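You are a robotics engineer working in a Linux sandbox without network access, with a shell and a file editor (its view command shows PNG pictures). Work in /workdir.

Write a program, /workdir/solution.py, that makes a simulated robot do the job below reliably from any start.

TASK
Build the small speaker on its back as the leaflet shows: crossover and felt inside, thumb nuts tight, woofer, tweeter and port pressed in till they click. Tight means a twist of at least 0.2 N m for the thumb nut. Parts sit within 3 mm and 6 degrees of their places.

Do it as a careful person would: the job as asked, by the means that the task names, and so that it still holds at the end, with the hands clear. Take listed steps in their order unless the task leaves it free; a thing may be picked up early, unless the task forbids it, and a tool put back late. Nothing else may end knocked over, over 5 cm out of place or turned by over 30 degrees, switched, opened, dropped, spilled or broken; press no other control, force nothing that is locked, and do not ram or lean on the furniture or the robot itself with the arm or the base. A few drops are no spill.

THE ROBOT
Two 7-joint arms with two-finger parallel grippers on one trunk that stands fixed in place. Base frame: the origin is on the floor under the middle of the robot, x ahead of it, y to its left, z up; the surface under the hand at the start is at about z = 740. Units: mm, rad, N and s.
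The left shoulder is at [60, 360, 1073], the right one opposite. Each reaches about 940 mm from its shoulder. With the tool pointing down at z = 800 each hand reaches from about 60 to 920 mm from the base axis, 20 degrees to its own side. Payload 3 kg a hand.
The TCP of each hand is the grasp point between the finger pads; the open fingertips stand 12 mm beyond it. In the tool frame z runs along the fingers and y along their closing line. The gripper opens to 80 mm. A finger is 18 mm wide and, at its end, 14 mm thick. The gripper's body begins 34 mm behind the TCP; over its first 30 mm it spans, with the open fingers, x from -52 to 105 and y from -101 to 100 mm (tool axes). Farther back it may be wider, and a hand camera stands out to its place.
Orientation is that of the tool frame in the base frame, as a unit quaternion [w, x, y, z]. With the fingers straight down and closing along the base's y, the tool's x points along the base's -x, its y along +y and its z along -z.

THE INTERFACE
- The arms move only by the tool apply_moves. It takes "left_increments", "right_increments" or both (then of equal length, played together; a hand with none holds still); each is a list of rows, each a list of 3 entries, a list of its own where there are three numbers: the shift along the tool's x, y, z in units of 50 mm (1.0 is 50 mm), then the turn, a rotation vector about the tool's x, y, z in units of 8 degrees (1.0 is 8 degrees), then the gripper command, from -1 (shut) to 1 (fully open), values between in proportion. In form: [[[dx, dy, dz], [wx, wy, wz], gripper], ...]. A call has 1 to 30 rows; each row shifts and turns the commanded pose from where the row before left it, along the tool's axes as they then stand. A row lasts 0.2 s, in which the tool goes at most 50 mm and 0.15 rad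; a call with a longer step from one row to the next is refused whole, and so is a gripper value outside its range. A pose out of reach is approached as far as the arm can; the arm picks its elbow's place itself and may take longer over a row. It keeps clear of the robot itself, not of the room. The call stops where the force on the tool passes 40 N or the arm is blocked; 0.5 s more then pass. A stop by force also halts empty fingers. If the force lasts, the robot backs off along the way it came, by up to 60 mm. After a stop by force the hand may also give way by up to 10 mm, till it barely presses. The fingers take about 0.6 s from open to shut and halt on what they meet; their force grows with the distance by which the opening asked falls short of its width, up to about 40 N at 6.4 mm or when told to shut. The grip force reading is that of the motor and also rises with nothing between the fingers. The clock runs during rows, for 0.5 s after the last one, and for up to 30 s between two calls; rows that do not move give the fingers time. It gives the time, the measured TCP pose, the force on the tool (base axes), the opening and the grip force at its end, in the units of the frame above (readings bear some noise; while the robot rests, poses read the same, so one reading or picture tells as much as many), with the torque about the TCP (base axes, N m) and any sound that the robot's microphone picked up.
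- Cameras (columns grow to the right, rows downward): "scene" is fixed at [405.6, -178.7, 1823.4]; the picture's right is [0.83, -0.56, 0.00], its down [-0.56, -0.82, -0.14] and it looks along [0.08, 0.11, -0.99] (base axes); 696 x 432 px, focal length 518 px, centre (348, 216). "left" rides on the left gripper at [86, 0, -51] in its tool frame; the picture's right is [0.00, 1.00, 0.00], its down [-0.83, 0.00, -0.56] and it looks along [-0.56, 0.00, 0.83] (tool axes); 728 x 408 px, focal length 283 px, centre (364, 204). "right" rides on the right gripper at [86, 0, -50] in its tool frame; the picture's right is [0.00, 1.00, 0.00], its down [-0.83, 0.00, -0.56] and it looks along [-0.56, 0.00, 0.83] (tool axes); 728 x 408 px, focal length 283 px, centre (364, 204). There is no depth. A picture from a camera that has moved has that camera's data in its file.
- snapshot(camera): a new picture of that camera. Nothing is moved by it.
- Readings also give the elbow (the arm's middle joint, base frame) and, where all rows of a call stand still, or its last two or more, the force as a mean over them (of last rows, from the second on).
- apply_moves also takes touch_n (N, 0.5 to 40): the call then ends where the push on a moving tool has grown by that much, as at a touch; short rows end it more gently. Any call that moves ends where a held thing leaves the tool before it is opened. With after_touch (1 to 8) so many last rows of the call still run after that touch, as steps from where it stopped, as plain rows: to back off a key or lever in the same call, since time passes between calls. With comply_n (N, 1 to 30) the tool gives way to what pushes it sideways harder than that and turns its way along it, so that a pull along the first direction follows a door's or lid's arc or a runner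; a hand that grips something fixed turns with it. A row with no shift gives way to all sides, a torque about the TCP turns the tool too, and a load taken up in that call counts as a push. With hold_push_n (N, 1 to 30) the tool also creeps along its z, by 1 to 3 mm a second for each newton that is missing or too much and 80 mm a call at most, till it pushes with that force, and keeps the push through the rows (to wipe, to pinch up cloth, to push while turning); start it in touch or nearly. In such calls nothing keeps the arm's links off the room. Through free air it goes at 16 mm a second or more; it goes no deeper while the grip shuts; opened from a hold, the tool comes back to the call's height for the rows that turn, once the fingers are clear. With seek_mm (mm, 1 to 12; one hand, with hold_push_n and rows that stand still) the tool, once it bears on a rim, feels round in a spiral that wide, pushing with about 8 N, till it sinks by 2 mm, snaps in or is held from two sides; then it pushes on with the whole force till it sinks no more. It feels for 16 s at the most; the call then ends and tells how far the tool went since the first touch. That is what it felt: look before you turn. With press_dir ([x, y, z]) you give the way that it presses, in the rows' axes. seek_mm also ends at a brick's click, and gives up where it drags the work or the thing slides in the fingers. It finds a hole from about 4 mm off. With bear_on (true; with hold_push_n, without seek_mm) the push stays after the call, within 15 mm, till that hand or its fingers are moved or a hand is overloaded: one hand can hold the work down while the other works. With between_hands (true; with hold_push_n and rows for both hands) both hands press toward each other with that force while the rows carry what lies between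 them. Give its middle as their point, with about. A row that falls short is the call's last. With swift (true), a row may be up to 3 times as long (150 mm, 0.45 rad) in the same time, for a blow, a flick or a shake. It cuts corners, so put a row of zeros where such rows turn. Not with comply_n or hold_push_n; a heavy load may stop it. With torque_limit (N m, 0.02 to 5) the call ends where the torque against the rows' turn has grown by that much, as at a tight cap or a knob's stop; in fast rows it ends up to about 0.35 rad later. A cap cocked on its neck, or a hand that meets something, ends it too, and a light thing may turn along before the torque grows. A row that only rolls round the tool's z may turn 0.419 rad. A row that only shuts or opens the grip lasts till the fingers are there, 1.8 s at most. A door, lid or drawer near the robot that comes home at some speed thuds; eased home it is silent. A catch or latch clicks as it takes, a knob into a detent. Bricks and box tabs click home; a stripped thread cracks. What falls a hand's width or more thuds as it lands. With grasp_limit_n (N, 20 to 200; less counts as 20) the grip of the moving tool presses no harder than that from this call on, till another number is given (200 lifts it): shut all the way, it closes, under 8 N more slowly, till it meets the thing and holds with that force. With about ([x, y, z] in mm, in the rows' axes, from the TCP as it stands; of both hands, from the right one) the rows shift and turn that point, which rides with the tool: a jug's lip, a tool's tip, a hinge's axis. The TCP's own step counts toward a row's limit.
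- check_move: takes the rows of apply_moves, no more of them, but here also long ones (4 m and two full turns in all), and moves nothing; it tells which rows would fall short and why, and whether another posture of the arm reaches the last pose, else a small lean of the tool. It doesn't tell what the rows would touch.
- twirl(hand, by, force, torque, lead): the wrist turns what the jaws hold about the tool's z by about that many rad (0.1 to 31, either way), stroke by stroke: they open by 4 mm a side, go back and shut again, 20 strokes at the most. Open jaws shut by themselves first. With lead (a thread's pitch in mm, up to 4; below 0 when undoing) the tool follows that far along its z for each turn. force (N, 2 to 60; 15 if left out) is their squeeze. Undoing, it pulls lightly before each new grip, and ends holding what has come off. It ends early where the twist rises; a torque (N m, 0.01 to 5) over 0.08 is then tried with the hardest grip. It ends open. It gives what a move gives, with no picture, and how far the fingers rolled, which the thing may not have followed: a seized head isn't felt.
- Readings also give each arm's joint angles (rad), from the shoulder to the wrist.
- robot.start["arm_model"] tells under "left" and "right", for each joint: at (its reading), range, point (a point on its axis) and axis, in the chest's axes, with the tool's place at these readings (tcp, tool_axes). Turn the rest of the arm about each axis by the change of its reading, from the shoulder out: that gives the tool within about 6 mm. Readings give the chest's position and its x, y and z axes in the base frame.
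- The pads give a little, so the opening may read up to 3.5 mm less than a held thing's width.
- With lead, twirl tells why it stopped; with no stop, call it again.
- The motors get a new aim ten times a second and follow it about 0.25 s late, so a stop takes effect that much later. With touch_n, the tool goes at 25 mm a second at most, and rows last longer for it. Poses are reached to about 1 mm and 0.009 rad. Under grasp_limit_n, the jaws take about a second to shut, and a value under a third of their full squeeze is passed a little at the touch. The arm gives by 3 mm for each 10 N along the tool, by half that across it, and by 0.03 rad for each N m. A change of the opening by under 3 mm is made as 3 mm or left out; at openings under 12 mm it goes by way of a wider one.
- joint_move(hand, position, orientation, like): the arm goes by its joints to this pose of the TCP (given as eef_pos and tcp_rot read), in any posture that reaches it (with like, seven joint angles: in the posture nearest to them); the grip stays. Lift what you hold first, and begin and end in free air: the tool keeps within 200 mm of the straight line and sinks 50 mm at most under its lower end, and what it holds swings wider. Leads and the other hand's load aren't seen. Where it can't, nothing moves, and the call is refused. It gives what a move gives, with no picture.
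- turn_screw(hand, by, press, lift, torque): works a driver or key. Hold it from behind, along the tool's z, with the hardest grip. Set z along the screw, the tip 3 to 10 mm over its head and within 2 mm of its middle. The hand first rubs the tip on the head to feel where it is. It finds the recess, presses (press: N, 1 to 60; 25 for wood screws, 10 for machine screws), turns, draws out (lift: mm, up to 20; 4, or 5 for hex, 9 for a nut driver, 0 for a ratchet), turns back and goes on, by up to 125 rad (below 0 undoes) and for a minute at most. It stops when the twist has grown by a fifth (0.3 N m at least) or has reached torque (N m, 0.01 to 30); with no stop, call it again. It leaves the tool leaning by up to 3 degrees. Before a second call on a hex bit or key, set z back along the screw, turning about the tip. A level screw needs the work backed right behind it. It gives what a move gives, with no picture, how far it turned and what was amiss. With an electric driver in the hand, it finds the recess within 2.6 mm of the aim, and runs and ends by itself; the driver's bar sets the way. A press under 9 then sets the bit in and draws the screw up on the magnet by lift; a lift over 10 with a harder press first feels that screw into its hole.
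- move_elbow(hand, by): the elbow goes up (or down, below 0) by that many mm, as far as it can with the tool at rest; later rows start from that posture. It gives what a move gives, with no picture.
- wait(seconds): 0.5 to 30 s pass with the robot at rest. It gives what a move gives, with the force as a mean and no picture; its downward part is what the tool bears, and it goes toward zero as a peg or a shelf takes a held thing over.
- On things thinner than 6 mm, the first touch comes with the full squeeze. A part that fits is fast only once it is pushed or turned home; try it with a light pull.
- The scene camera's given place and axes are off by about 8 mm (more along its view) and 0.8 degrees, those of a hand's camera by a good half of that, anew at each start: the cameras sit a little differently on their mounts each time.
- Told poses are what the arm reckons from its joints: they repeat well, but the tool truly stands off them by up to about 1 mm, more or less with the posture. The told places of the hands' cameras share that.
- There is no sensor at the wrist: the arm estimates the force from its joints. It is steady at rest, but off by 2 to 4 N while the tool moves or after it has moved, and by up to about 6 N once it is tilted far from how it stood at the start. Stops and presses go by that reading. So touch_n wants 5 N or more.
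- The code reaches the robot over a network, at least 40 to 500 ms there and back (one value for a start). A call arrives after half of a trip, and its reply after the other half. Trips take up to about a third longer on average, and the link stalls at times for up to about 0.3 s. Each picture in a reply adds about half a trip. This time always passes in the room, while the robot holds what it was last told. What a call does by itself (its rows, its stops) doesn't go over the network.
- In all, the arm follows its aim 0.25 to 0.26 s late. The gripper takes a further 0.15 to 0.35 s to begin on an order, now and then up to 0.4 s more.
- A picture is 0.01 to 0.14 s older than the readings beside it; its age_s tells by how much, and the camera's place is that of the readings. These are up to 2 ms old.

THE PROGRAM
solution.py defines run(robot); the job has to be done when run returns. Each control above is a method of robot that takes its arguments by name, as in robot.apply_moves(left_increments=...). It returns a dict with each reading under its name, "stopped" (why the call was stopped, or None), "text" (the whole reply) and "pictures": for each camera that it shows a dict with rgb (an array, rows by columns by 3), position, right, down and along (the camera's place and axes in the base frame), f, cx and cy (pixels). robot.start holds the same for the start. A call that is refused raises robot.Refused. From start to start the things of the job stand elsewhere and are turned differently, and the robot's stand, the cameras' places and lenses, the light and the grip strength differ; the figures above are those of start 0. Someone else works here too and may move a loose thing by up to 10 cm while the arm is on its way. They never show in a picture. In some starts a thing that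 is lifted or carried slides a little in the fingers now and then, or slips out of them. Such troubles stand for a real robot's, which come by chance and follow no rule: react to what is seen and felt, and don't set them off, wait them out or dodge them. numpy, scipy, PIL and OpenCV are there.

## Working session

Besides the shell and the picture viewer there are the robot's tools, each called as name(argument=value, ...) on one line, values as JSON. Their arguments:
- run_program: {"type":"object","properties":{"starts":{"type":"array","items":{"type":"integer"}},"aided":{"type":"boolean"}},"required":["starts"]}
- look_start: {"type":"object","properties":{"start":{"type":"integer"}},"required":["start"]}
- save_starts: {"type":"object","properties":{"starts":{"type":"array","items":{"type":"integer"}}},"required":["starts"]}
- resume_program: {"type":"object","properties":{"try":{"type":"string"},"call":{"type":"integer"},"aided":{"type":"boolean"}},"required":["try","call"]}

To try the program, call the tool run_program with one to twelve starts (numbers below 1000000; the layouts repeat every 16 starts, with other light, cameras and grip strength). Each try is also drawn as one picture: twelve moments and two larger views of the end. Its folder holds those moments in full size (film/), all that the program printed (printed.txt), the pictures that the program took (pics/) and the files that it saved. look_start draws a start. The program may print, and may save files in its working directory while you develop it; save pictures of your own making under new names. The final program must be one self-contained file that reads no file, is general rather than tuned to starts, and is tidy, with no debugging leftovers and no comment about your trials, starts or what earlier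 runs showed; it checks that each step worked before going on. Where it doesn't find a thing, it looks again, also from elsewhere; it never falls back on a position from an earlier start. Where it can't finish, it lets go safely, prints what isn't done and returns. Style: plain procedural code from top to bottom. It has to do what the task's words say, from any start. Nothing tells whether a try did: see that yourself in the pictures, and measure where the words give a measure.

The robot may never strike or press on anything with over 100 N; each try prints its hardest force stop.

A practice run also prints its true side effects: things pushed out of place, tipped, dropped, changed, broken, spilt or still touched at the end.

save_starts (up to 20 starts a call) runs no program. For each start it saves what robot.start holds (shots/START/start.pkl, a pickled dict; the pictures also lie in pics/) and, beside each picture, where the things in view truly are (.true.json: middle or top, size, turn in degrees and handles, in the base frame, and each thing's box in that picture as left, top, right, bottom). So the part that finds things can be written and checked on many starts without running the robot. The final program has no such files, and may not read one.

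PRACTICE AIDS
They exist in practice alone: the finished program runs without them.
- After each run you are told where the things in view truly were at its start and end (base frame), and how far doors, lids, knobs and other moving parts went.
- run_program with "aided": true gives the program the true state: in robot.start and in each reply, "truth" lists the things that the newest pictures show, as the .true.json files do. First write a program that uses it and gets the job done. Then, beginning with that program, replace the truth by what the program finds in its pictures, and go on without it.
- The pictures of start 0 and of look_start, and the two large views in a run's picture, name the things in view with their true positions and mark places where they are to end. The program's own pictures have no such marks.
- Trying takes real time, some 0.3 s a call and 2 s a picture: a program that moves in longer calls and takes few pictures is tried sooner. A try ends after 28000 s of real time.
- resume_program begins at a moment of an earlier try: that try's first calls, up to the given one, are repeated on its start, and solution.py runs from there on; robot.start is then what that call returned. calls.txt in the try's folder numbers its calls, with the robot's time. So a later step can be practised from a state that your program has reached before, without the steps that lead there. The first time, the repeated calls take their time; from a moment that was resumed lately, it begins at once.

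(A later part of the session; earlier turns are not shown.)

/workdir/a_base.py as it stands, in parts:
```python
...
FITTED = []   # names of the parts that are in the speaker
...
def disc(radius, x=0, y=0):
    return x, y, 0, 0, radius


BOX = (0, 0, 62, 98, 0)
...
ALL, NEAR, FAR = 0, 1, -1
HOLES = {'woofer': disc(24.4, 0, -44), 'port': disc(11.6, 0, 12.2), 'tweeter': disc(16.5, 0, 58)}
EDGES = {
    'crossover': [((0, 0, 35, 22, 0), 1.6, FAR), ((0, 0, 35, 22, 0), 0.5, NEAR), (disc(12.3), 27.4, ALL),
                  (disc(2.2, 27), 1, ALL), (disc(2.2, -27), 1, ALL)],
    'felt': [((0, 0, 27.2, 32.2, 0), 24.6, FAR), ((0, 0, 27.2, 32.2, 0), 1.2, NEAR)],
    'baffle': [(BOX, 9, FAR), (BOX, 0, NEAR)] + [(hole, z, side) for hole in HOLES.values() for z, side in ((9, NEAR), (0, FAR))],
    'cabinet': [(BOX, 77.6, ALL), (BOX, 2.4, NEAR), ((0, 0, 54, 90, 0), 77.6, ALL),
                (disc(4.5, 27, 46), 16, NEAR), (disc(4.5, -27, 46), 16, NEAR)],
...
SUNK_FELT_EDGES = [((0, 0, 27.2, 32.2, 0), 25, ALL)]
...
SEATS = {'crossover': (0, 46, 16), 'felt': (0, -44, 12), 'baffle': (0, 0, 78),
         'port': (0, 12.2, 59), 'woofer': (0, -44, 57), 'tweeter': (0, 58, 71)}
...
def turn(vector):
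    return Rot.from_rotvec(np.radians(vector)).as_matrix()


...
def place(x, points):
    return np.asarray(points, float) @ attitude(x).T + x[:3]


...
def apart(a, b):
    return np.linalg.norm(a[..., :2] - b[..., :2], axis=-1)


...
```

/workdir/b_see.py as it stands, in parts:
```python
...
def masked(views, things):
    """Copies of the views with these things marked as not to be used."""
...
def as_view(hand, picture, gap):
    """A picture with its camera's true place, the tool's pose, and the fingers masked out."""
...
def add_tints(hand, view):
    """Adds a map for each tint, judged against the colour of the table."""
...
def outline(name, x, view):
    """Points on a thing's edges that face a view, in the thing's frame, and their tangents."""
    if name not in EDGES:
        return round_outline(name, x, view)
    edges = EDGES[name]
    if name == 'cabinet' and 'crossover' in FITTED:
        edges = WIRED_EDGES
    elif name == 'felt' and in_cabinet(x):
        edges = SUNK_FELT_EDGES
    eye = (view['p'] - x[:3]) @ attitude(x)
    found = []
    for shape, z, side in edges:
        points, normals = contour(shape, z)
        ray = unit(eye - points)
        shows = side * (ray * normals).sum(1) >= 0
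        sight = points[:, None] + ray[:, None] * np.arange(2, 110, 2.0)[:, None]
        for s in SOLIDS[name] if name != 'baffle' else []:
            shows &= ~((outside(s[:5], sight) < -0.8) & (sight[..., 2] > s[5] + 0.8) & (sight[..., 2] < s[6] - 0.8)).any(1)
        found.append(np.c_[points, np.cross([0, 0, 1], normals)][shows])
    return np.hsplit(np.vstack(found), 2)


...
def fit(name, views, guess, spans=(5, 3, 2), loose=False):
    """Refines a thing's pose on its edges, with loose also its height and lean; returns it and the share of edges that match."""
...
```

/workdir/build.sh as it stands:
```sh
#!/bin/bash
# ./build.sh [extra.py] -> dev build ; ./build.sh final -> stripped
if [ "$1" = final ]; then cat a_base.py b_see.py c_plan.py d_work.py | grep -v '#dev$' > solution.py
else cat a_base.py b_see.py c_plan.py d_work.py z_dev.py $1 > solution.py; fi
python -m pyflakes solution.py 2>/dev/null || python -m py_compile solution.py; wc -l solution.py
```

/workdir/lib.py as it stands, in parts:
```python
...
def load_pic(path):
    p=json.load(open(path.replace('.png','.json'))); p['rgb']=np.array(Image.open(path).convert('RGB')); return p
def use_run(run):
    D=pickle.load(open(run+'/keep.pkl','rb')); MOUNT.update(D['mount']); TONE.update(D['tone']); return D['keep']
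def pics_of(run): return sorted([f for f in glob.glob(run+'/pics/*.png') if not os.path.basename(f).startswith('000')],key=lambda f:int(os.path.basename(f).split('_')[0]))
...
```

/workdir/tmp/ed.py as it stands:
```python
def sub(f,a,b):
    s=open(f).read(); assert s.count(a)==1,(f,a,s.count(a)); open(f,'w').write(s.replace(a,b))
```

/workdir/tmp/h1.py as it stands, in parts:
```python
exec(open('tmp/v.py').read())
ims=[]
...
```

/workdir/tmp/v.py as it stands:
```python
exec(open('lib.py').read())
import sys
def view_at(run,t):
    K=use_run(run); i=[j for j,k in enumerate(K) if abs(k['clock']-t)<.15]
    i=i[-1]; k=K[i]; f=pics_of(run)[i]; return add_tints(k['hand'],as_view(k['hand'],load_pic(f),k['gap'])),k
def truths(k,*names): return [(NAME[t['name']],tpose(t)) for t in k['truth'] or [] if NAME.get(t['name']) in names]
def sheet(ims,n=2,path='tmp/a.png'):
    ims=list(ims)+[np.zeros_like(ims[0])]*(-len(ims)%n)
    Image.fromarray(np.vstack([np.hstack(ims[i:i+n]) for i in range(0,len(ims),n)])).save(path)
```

View /workdir/tmp/a.png

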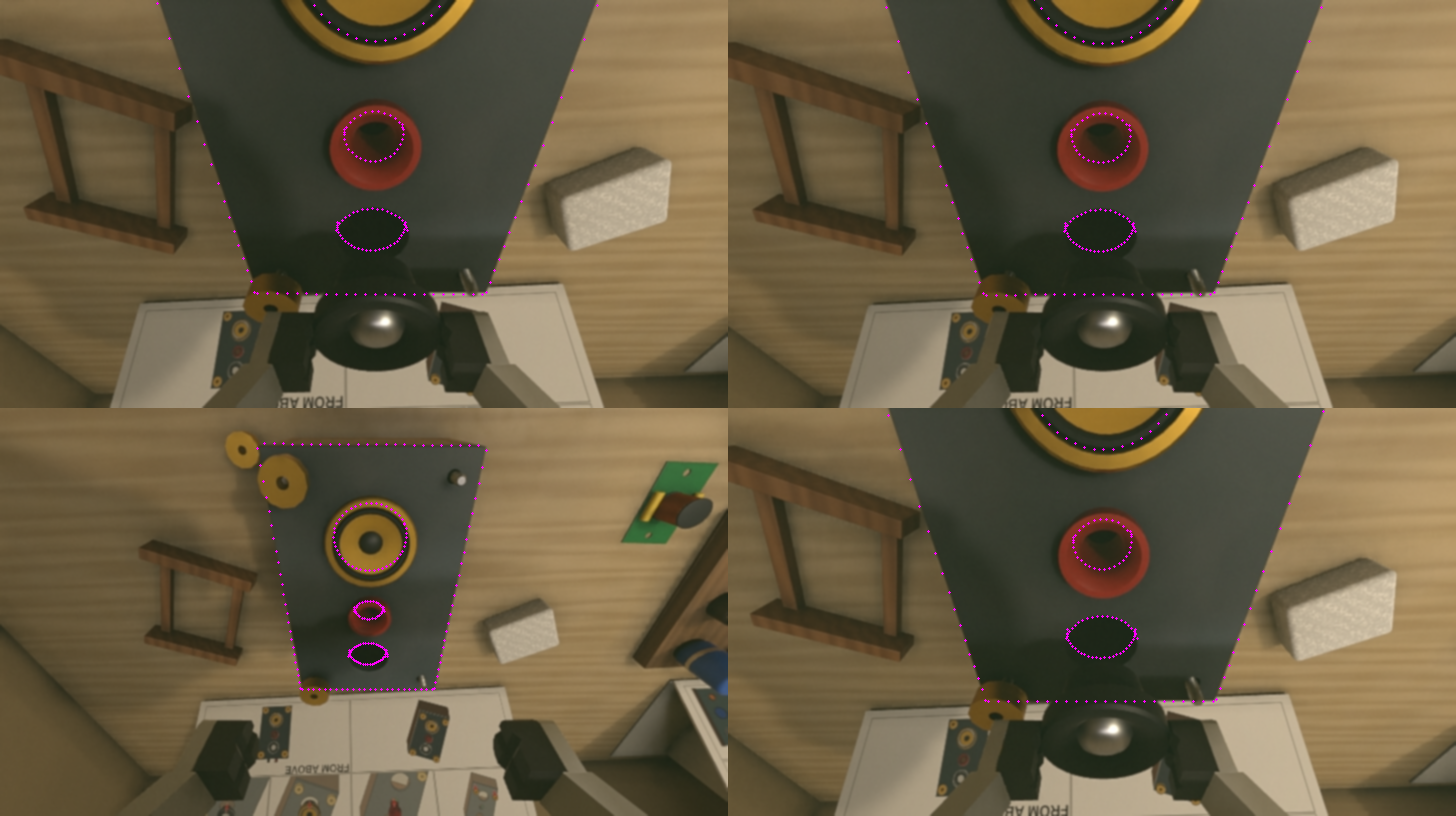

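```bash
cd /workdir && cat > tmp/h2.py <<'E'
exec(open('tmp/v.py').read())
import re
FL={'woofer':(28.8,28.3),'port':(15.3,15.3),'tweeter':(20.9,20.6)}
def edges(mode,fitted):
    e=[(BOX,9,FAR),(BOX,0,NEAR)]
    for n,h in HOLES.items():
        if n not in fitted or mode=='old': e+=[(h,9,NEAR),(h,0,FAR)]
        elif mode=='flange': e+=[(disc(FL[n][0],*h[:2]),9,NEAR),(disc(FL[n][1],*h[:2]),16.6,FAR)]
    return e
res={m:[] for m in ('old','drop','flange')}
for run in sorted(glob.glob('runs/05[356]_*')+glob.glob('runs/038_*')):
    try: K=use_run(run)
    except Exception as e: continue
    F=pics_of(run)
    for i,k in enumerate(K):
        if 'port' in k['fitted'] and 'tweeter' not in k['fitted'] and k['hand']=='right' and k['truth']:
            T=truths(k,'baffle')
            if not T: continue
            x=T[0][1].copy(); x[2]=818
            if apart(k['at'],x)>110 or k['at'][2]>990: continue
            nxt='tweeter' if 'woofer' in k['fitted'] else 'woofer'
            inhand=k['gap']<60 and apart(k['at'],place(x,[SEATS[nxt]])[0])<6
            if not inhand and k['gap']<79: continue
            v=add_tints('right',as_view('right',load_pic(F[i]),k['gap']))
            if inhand:
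                t=truths(k,nxt)
                if not t: continue
                v=masked([v],[dict(name=nxt,x=t[0][1])])[0]
            line=f'{run[5:]} {k["clock"]:6.0f} {nxt:8s} {int(inhand)}'
            for m in res:
                EDGES['baffle']=edges(m,k['fitted'])
                y,match=fit('baffle',[v],x+[0.7,-0.7,0,0.2,0,0],(8,5,3,2))
                d=(place(y,[SEATS[nxt]])-place(x,[SEATS[nxt]]))[0]@turn([0,0,k['at'][3]])
                res[m].append((inhand,nxt=='tweeter',match,*d[:2]))
                line+=f' | {m} {match:.2f} {d[0]:5.1f} {d[1]:5.1f}'
            if inhand: print(line,flush=True)
for m,r in res.items():
    r=np.array(r)
    for ih in (0,1):
        for tw in (0,1):
            s=r[(r[:,0]==ih)&(r[:,1]==tw)]
            if len(s): print(m,'inhand',ih,'tweeter',tw,len(s),'match min/mean',s[:,2].min().round(2),s[:,2].mean().round(2),'err mean',s[:,3:].mean(0),'sd',s[:,3:].std(0))
E
time python tmp/h2.py
```

```text
038_start124   1130 woofer   1 | old 0.90   0.3   0.1 | drop 0.90   0.3   0.1 | flange 0.90   0.3   0.1
038_start124   1239 tweeter  1 | old 0.60   0.4  -0.5 | drop 0.77   0.4  -0.5 | flange 0.70   0.2  -0.5
038_start127   1461 woofer   1 | old 0.84  -0.4   0.7 | drop 0.84  -0.4   0.7 | flange 0.84  -0.4   0.7
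038_start127   1499 tweeter  1 | old 0.47  -0.4   0.8 | drop 0.59  -0.6   0.8 | flange 0.59  -0.6   0.8
038_start128   1191 woofer   1 | old 0.85   1.0   0.2 | drop 0.85   1.0   0.2 | flange 0.85   1.0   0.2
038_start128   1267 tweeter  1 | old 0.54   0.0  -0.6 | drop 0.72  -0.1  -0.6 | flange 0.74  -0.2  -0.6
038_start129   1184 woofer   1 | old 0.77  -0.4   0.6 | drop 0.77  -0.4   0.6 | flange 0.77  -0.4   0.6
038_start129   1261 tweeter  1 | old 0.51  -0.6  -0.1 | drop 0.63  -0.7  -0.1 | flange 0.74  -0.5  -0.2
038_start130    970 woofer   1 | old 0.87   0.2   0.6 | drop 0.87   0.2   0.6 | flange 0.87   0.2   0.6
038_start130   1042 tweeter  1 | old 0.66   0.1  -0.3 | drop 0.78  -0.0  -0.3 | flange 0.75  -0.2  -0.3
038_start131   2024 woofer   1 | old 0.77  -0.8   0.6 | drop 0.92  -0.9   0.6 | flange 0.74  -0.7   0.6
038_start131   2131 woofer   1 | old 0.77  -0.5   0.8 | drop 0.94  -0.5   0.8 | flange 0.75  -0.3   0.8
038_start131   2214 tweeter  1 | old 0.73  -0.1   0.6 | drop 0.73  -0.1   0.6 | flange 0.77  -0.1   0.6
038_start132   1732 woofer   1 | old 0.84  -0.7   1.7 | drop 0.84  -0.7   1.7 | flange 0.84  -0.7   1.7
038_start132   1771 tweeter  1 | old 0.39   1.1   0.9 | drop 0.71  -0.8   0.8 | flange 0.73  -1.0   0.8
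038_start133   1310 woofer   1 | old 0.80   0.7  -0.2 | drop 0.80   0.7  -0.2 | flange 0.80   0.7  -0.2
038_start133   1392 tweeter  1 | old 0.45   0.5  -0.0 | drop 0.59   0.4  -0.0 | flange 0.64   0.3  -0.2
038_start134   1075 woofer   1 | old 0.73   0.5   0.0 | drop 0.84   0.5   0.0 | flange 0.73   1.0   0.0
038_start134   1149 tweeter  1 | old 0.84   0.7   0.6 | drop 0.84   0.7   0.6 | flange 0.78   0.7   0.6
038_start135   1868 woofer   1 | old 0.83  -0.6   0.4 | drop 0.83  -0.6   0.4 | flange 0.83  -0.6   0.4
038_start135   1963 tweeter  1 | old 0.51  -0.6  -0.5 | drop 0.66  -0.7  -0.5 | flange 0.61  -0.7  -0.4
055_start355    787 woofer   1 | old 0.57  -1.3  -0.7 | drop 0.62  -1.4  -0.7 | flange 0.60  -0.4  -1.0
055_start355    880 tweeter  1 | old 0.61  -0.4  -1.1 | drop 0.61  -0.4  -1.1 | flange 0.66  -0.5  -1.1
055_start355   1034 tweeter  1 | old 0.61  -0.4  -1.0 | drop 0.61  -0.4  -1.0 | flange 0.64  -0.4  -0.9
055_start356    849 woofer   1 | old 0.88   1.0   0.5 | drop 0.88   1.0   0.5 | flange 0.88   1.0   0.5
055_start356    914 tweeter  1 | old 0.67   0.4   0.6 | drop 0.79   0.4   0.6 | flange 0.80   0.2   0.6
055_start356   1068 tweeter  1 | old 0.61   0.7   0.8 | drop 0.81   0.7   0.8 | flange 0.79   0.6   0.8
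056_start358    726 woofer   1 | old 0.60   0.4  -1.1 | drop 0.62   0.0  -1.1 | flange 0.59   0.8  -1.4
056_start358    801 tweeter  1 | old 0.77  -0.1  -0.5 | drop 0.77  -0.1  -0.5 | flange 0.74   0.0  -0.2
056_start359    629 woofer   1 | old 0.68   0.1  -0.9 | drop 0.68   0.1  -0.9 | flange 0.68   0.1  -0.9
056_start359    674 tweeter  1 | old 0.38  -0.7  -0.3 | drop 0.45  -0.7  -0.2 | flange 0.56  -0.4  -0.2
056_start360    829 woofer   1 | old 0.92  -0.3  -0.0 | drop 0.92  -0.3  -0.0 | flange 0.92  -0.3  -0.0
056_start360    870 tweeter  1 | old 0.57  -0.9   0.3 | drop 0.69  -0.9   0.3 | flange 0.69  -1.0   0.3
056_start360   1020 tweeter  1 | old 0.30   1.6   0.9 | drop 0.53  -0.4   0.4 | flange 0.63  -0.4   0.4
056_start360   1132 tweeter  1 | old 0.28   1.4   0.7 | drop 0.59  -0.5   0.3 | flange 0.66  -0.5   0.3
056_start360   1281 tweeter  1 | old 0.59  -0.1  -0.2 | drop 0.77  -0.1  -0.2 | flange 0.71  -0.3  -0.2
056_start361    968 woofer   1 | old 0.87  -0.4   0.2 | drop 0.87  -0.4   0.2 | flange 0.87  -0.4   0.2
056_start361   1052 tweeter  1 | old 0.46   1.9  -0.3 | drop 0.80  -0.4  -0.3 | flange 0.66  -0.7  -0.3
056_start361   1204 tweeter  1 | old 0.66   0.2  -0.4 | drop 0.81   0.0  -0.4 | flange 0.69  -0.2  -0.3
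056_start361   1348 tweeter  1 | old 0.40   1.7   0.1 | drop 0.76  -0.7  -0.3 | flange 0.69  -0.8  -0.2
old inhand 0 tweeter 0 8 match min/mean 0.68 0.75 err mean [-0.23  0.18] sd [0.61 1.07]
old inhand 0 tweeter 1 14 match min/mean 0.59 0.64 err mean [ 0.02 -0.11] sd [0.67 0.69]
old inhand 1 tweeter 0 17 match min/mean 0.57 0.79 err mean [-0.08  0.2 ] sd [0.63 0.66]
old inhand 1 tweeter 1 23 match min/mean 0.28 0.55 err mean [0.28 0.02] sd [0.8  0.59]
drop inhand 0 tweeter 0 8 match min/mean 0.73 0.82 err mean [-0.23  0.19] sd [0.6  1.06]
drop inhand 0 tweeter 1 14 match min/mean 0.72 0.83 err mean [-0.04 -0.09] sd [0.59 0.68]
drop inhand 1 tweeter 0 17 match min/mean 0.62 0.82 err mean [-0.11  0.2 ] sd [0.63 0.66]
drop inhand 1 tweeter 1 23 match min/mean 0.45 0.7 err mean [-0.22 -0.04] sd [0.47 0.55]
flange inhand 0 tweeter 0 8 match min/mean 0.76 0.82 err mean [-0.2   0.18] sd [0.61 1.07]
flange inhand 0 tweeter 1 14 match min/mean 0.71 0.79 err mean [ 0.02 -0.06] sd [0.53 0.69]
flange inhand 1 tweeter 0 17 match min/mean 0.59 0.79 err mean [0.04 0.16] sd [0.6  0.73]
flange inhand 1 tweeter 1 23 match min/mean 0.56 0.69 err mean [-0.29 -0.01] sd [0.45 0.55]
real	0m12.868s
user	0m12.589s
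sys	0m0.204s
```

```bash
cd /workdir && python - <<'E'
exec(open('tmp/ed.py').read())
sub('a_base.py',"""HOLES = {'woofer': disc(24.4, 0, -44), 'port': disc(11.6, 0, 12.2), 'tweeter': disc(16.5, 0, 58)}
""","""HOLES = {'woofer': disc(24.4, 0, -44), 'port': disc(11.6, 0, 12.2), 'tweeter': disc(16.5, 0, 58)}
FLANGES = {'woofer': disc(28.5, 0, -44), 'port': disc(15.3, 0, 12.2), 'tweeter': disc(20.8, 0, 58)}
""")
sub('a_base.py',"""    'baffle': [(BOX, 9, FAR), (BOX, 0, NEAR)] + [(hole, z, side) for hole in HOLES.values() for z, side in ((9, NEAR), (0, FAR))],
""","""    'baffle': [(BOX, 9, FAR), (BOX, 0, NEAR)],
""")
sub('b_see.py',"""        edges = SUNK_FELT_EDGES
""","""        edges = SUNK_FELT_EDGES
    for driver in HOLES if name == 'baffle' else []:
        ring, far_height = (FLANGES[driver], 16.6) if driver in FITTED else (HOLES[driver], 0)
        edges = edges + [(ring, 9, NEAR), (ring, far_height, FAR)]
""")
E
grep -n "EDGES\b" *.py | grep -v "^solution\|^e[0-9]" | head -20; cat c_plan.py; ./build.sh
```

```text
a_base.py:61:EDGES = {
a_base.py:69:WIRED_EDGES = EDGES['cabinet'][:3] + [((0, 46, 35, 22, 0), 17, ALL), (disc(12.3, 0, 46), 43.4, ALL)]
a_base.py:70:SUNK_FELT_EDGES = [((0, 0, 27.2, 32.2, 0), 25, ALL)]
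b_see.py:201:    if name not in EDGES:
b_see.py:203:    edges = EDGES[name]
b_see.py:205:        edges = WIRED_EDGES
b_see.py:207:        edges = SUNK_FELT_EDGES
per.py:92:EDGES = {
per.py:115:    for k, (*shape, side) in enumerate(EDGES[name]):
# ---------------------------------------------------------------- planning

def named(*names):
    return [t for t in THINGS if t['name'] in names]


def without(thing, things):
    return [t for t in things if t is not thing]


def small_parts():
    return named('crossover', 'felt', 'nut', 'port', 'woofer', 'tweeter')


def big_things():
    return named('cabinet', 'speaker', 'baffle', 'rest', 'rack', 'leaflet')


def speaker():
    """The cabinet, which goes by the name of speaker once it is closed."""
    return named('cabinet', 'speaker')[0]


def on_speaker(point, yaw=0):
    """A pose given in the cabinet's frame."""
    return pose(place(speaker()['x'], point), speaker()['x'][3] + yaw)


def gap_to(thing, points):
    """Level distance of points from a thing."""
    local = (points[..., :3] - thing['x'][:3]) @ turn([0, 0, thing['x'][3]])
    return np.min([outside(s[:5], local) for s in SOLIDS[thing['name']][:2]], 0)


def in_cabinet(x):
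    return gap_to(speaker(), x) < -8 and x[2] < TABLE + 50


def distance_field(things, centre, half):
    """Signed distances from the things, in 3 mm cells over a square of the table."""
    origin = np.r_[centre[:2] - half, TABLE]
    heights = np.full((int(half / 1.5) + 1,) * 2, -99, np.float32)
    tops = [top - origin for t in things for top in footprint(t['name'], t['x'])]
    for top in sorted(tops, key=lambda points: points[0, 2]):
        cv2.fillPoly(heights, [(top[:, 1::-1] / 3 * 16).round().astype(np.int32)], top[0, 2], shift=4)
    layers = []
    for z in range(0, 291, 3):
        solid = (heights > z).astype(np.uint8)
        level = cv2.distanceTransform(1 - solid, cv2.DIST_L2, 3) - cv2.distanceTransform(solid, cv2.DIST_L2, 3)
        level = 3 * np.clip(level, -30, 30) + 1.5 * solid
        layers.append(np.where(solid, np.maximum(level, z - heights), np.minimum(level - 1, z - heights)))
    return np.dstack(layers), origin


def forearm_points(hand, poses):
    """The middles of balls, 50 mm in radius, that fill the forearm's end. It bulges toward the other arm,
    but where the fingers point along the forearm the bulge may swing round, and is taken to hang down."""
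    z, joint = axes(poses)[..., 2], wrist(poses)
    along = unit((joint - SHOULDER[hand]) * [1, 1, 0])
    for _ in range(3):
        out = unit(along - z * (along * z).sum(1, keepdims=True))
        arm = joint - 88 * out - SHOULDER[hand]
        length = np.linalg.norm(arm, axis=1, keepdims=True)
        pitch = np.arcsin(arm[:, 2:] / length) - np.arccos(np.minimum((length ** 2 + 47600) / (786 * length), 1)) - 0.21
        along = unit(arm * [1, 1, 0]) * np.cos(pitch) + [0, 0, 1] * np.sin(pitch)
    in_line = ramp((along * z).sum(1, keepdims=True), 0.9, 0.96)
    bulge = unit(np.cross(z, out) * (1 if hand == 'left' else -1) + 2 * in_line * unit(z * z[:, 2:] - [0, 0, 1]))
    return np.stack([SHOULDER[hand] + arm + bulge * aside - along * back for aside, back in ((0, 0), (45, 0), (85, 0), (65, 80))], 1)


def clearance(field, hand, poses, gap):
    """How far hand and forearm stay from the things at each pose, and all but the fingers from the table."""
    distances, origin = field

    def distance(points):
        cells = np.clip((points - origin) / 3 + 0.5, 0, np.subtract(distances.shape, 1)).astype(int)
        return distances[cells[..., 0], cells[..., 1], cells[..., 2]].min(1)

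    fingers, body = (poses[:, None, :3] + points @ axes(poses).transpose(0, 2, 1) for points in hand_points(gap))
    forearm = forearm_points(hand, poses)
    return np.min([distance(fingers), distance(body), distance(forearm) - 55, forearm[..., 2].min(1) - TABLE - 55,
                   2 * (body[..., 2].min(1) - TABLE - 3)], 0)


def stretch(hand, q):
    """The distance from the shoulder to the wrist, and how far the hand is rolled."""
    arm = ((q[..., :3] - SHOULDER[hand])[..., None] * axes(q)).sum(-2) - [0, 0, 207]
    rough = q[..., 3] - bearing(hand, q)
    return (np.hypot(arm[..., 2], np.hypot(arm[..., 0], arm[..., 1]) - 88),
            rough + wrap(np.degrees(np.arctan2(-arm[..., 1], -arm[..., 0])) - rough))


def within_reach(hand, q):
    """The pose q, shifted as far as the arm's reach and the wall call for."""
    back = pose(5 * unit((SHOULDER[hand] - wrist(q)) * [1, 1, 0]))
    while stretch(hand, q)[0] > 705:
        q = q + back
    while stretch(hand, q)[0] < 215:
        q = q - back
    return q + pose([0, max(0, 10 - wall_room(q)), 0])


def strain(hand, q):
    """A cost for poses near the arm's limits, over 50 beyond them.
    The arm also has to stay off the parked hand, and the right one off the wall."""
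    length, rolled = stretch(hand, q)
    if hand == 'left':
        beyond = np.maximum(-204 - rolled, rolled - 112)
    else:
        beyond = np.max([-112 - rolled, q[..., 3] - np.minimum(115, 250 + q[..., 1] / 2), -wall_room(q)], 0)
    arm = np.linspace((wrist(q) + SHOULDER[hand]) / 2, wrist(q), 4)
    across = 165 - abs(wrist(q)[..., 1] - SHOULDER[other(hand)][1])
    beyond = np.max([beyond, across, length - 715, 210 - apart(arm, np.array(PARK[other(hand)])).min(0)], 0)
    cramped = np.maximum(300 + 5 * np.minimum(tilt(q), 40) - length, 0)
    return np.maximum(length - 698, 0) / 4 + cramped / 5 + abs(rolled) / 100 + (beyond > 0) * (50 + beyond)


def worth_of(room):
    return np.minimum(2 * room, 4 + 0.6 * np.minimum(room, 12))


def fitting_grasp(thing, things):
    """The best upright grasp by the right hand from which the part can be fitted: worth, hand, pose, clearance."""
    name, x = thing['name'], thing['x']
    height, _, gap, _ = GRIPS[name]
    yaws = x[3] + 90 + np.arange(-720, 720, 90 if name == 'crossover' else 180) if name in PERIOD else np.arange(-120, 120, 5)
    poses = np.array([pose(x[:3] + [0, 0, height], yaw) for yaw in yaws])
    room = clearance(distance_field(without(thing, things), x, 180), 'right', poses, gap)
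    worth = worth_of(room) - strain('right', poses)
    return worth.max(), 'right', poses[worth.argmax()], room[worth.argmax()]


def by_board(thing):
    """A toppled crossover is taken by the edges of its board, across its level side."""
    return thing['name'] == 'crossover' and tilt(thing['x']) > 50


def level_side(x):
    """Which of a thing's x and y axes lies more nearly level."""
    return abs(attitude(x)[2, :2]).argmin()


def opening(thing):
    return (80, 58)[level_side(thing['x'])] if by_board(thing) else GRIPS[thing['name']][2]


def slanted_poses(thing, choices):
    """Grasps for choices of yaw, lean ahead, lean aside and shift off the middle, and a cost for each.
    The choices tell how the hand stands once the part is turned upright."""
    name, x = thing['name'], thing['x']
    yaw, lean, cant, shift = choices.T
    ahead = np.c_[np.cos(np.radians(yaw)), np.sin(np.radians(yaw))]
    poses = np.c_[ahead * shift[:, None], np.zeros(len(yaw)), yaw, ahead * lean[:, None] + ahead[:, ::-1] * [-1, 1] * cant[:, None]]
    waist = SOLIDS[name][0][6] / 2 if thing.get('cramped') or by_board(thing) else GRIPS[name][1]
    poses = carried(poses, np.zeros(6), np.r_[place(x, (0, 0, waist)), 0, x[4:] - righted(thing)[4:]])
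    tools = axes(poses)
    poses[:, :3] -= tools[:, :, 2] * (4 + tilt(poses)[:, None] / 16)
    lowest = poses[:, 2] + (tools[:, 2] @ hand_points(opening(thing))[0].T).min(1)
    lift = np.maximum(0, corners(name, x)[:, 2].min() + 2.5 - lowest)
    poses[:, 2] = np.maximum(poses[:, 2] + lift, (TABLE + 49) * in_cabinet(x))
    askew = abs(wrap(yaw - x[3], 90)) if name == 'felt' else 0
    if by_board(thing):
        askew = 2 * np.degrees(np.arccos(np.minimum(abs(tools[:, :, 1] @ attitude(x)[:, level_side(x)]), 1)))
    return poses, np.maximum(abs(lean), tilt(poses)) / 10 + abs(cant) / 4 + abs(shift) / 12 + lift / 3 + np.maximum(lift - 8, 0) + askew / 6 + 50 * (askew > 20)


def any_grasp(thing, things):
    """The best grasp by either hand at any slant, to put a part somewhere handier: worth, hand, pose, clearance."""
    field = distance_field(without(thing, things), thing['x'], 330)
    gap, shift = opening(thing), 22 * (thing['name'] == 'felt')
    back, forth = (52, 24) if tilt(thing['x']) > 20 else (60, 28)
    best = []
    for hand in SHOULDER:
        def cost(choices):
            poses, costs = slanted_poses(thing, choices)
            costs = costs + strain(hand, poses) + 500
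            likely = np.argsort(costs)[:max(60, (costs < 550).sum())][:2000]
            costs[likely] -= worth_of(clearance(field, hand, poses[likely], gap)) + 500
            return costs

        choice = cheapest(cost, [-245, -back, -12, -shift], [120, forth, 12, shift], 4000)[None]
        poses = slanted_poses(thing, choice)[0]
        best.append((-cost(choice)[0], hand, poses[0], clearance(field, hand, poses, gap)[0]))
    return max(best, key=lambda grasp: grasp[0])


def righted(thing):
    """A part's pose on the table when it has been turned upright as far as one grasp can, or not at all if it lies cramped."""
    x = thing['x']
    angle = 0 if thing.get('cramped') else 76 if tilt(x) > 125 else 68
    x = np.r_[x[:4], x[4:] * max(0, 1 - angle / max(tilt(x), 1))]
    return at_height(x, x[2] + TABLE - corners(thing['name'], x)[:, 2].min())


def free_spot(thing, hand, grasp, things):
    """The hand's pose that sets a part down in the clear, off the table's edge and within the right hand's reach.
    A part that lay cramped is also turned so that the next grasp can stand it up."""
    spots = grid(400, 720, -400, 170, TABLE, 15).reshape(-1, 3)
    space = np.min([gap_to(t, spots) - 40 * (t['name'] in ('cabinet', 'speaker', 'rack', 'leaflet')) for t in things], 0)
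    space = np.minimum(space, spots[:, 0] - 355)
    fitting = np.c_[spots + [0, 0, 20], np.zeros((len(spots), 3))]
    base = np.minimum(space, 75) - apart(spots, thing['x']) / 25 - np.maximum(abs(stretch('right', fitting)[0] - 525) - 145, 0)
    field = distance_field(things, np.array([560, -110]), 450)
    grasp = carried(grasp, thing['x'], righted(thing))
    best = []
    for angle in range(-90, 91, 15):
        poses = carried(grasp, pose([*thing['x'][:2], TABLE]), np.c_[spots, np.tile([angle, 0, 0], (len(spots), 1))])
        worth = base - 5 * strain(hand, poses) - abs(angle) / 30
        likely = np.argsort(-worth)[:100]
        worth = worth[likely] + 4 * np.minimum(clearance(field, hand, poses[likely], opening(thing)), 14)
        q = poses[likely[worth.argmax()]]
        ease = any_grasp(dict(name=thing['name'], x=carried(thing['x'], grasp, q)), things)[0] if thing.get('cramped') else 0
        best.append((worth.max() + 3 * ease, q))
    return max(best, key=lambda spot: spot[0])[1]


def way_round(hand, start, end):
    """The poses through which to carry a part so that it passes over the speaker as little as can be."""
    x = speaker()['x']
    level = ((end[:3] - x[:3]) @ attitude(x))[1]
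    stops = [place(x, (side, along, 0)) for side in (105, -105) for along in (140, level, -140)]
    stops = [q for q in (np.r_[stop[:2], end[2:]] for stop in stops) if strain(hand, q) < 50]

    def cost(way):
        legs = zip([start, *way], [*way, end])
        return sum(15 + apart(a, b) * (1 + 12 * np.mean(gap_to(speaker(), np.linspace(a, b, 40)) < 20)) for a, b in legs)

    return [*min((way for n in range(4) for way in permutations(stops, n)), key=cost), end]


def sweep(cabinet, goal):
    return [dict(name='cabinet', x=x) for x in np.linspace(cabinet['x'], goal, 5)]


def cabinet_goal():
    """Where the cabinet should stand, so that its studs are in reach and no part is stuck behind it,
    and the parts that are in the way of that."""
    cabinet = speaker()
    fixed = without(cabinet, big_things())
    stuck = [t for t in small_parts() if fitting_grasp(t, big_things())[0] < 4 and any_grasp(t, big_things())[3] < 5]
    options = []
    for back, aside in [(0, 0)] + [(back, aside) for back in range(25, 176, 25) for aside in (0, -30, 30)]:
        goal = cabinet['x'] + pose([-back, aside, 0])
        way = sweep(cabinet, goal)
        studs = np.array([pose(place(goal, (*s, 100))) for s in STUDS])
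        bumps = back and any(gap_to(t, place(w['x'], contour(BOX, 0)[0])).min() < 8 for t in fixed for w in way)
        in_way = [t for t in small_parts() if back and min(gap_to(w, t['x']) for w in way) < min(65, gap_to(cabinet, t['x']) - 5)]
        cost = back / 40 + abs(aside) / 40 + 2 * len(in_way) + 3 * (back > 0) + max(0, stretch('right', studs)[0].max() - 690)
        options.append((cost + 500 * bumps + 30 * sum(any(t is s for s in stuck) for t in in_way), goal, in_way))
    best = (np.inf,)
    for cost, goal, in_way in sorted(options, key=lambda option: option[0])[:10]:
        if cost < best[0]:
            cost += sum(25 for t in stuck if any_grasp(t, fixed + [dict(name='cabinet', x=goal)])[3] < 5)
            best = min(best, (cost, goal, in_way), key=lambda option: option[0])
    return best[1:]


1712 solution.py
```

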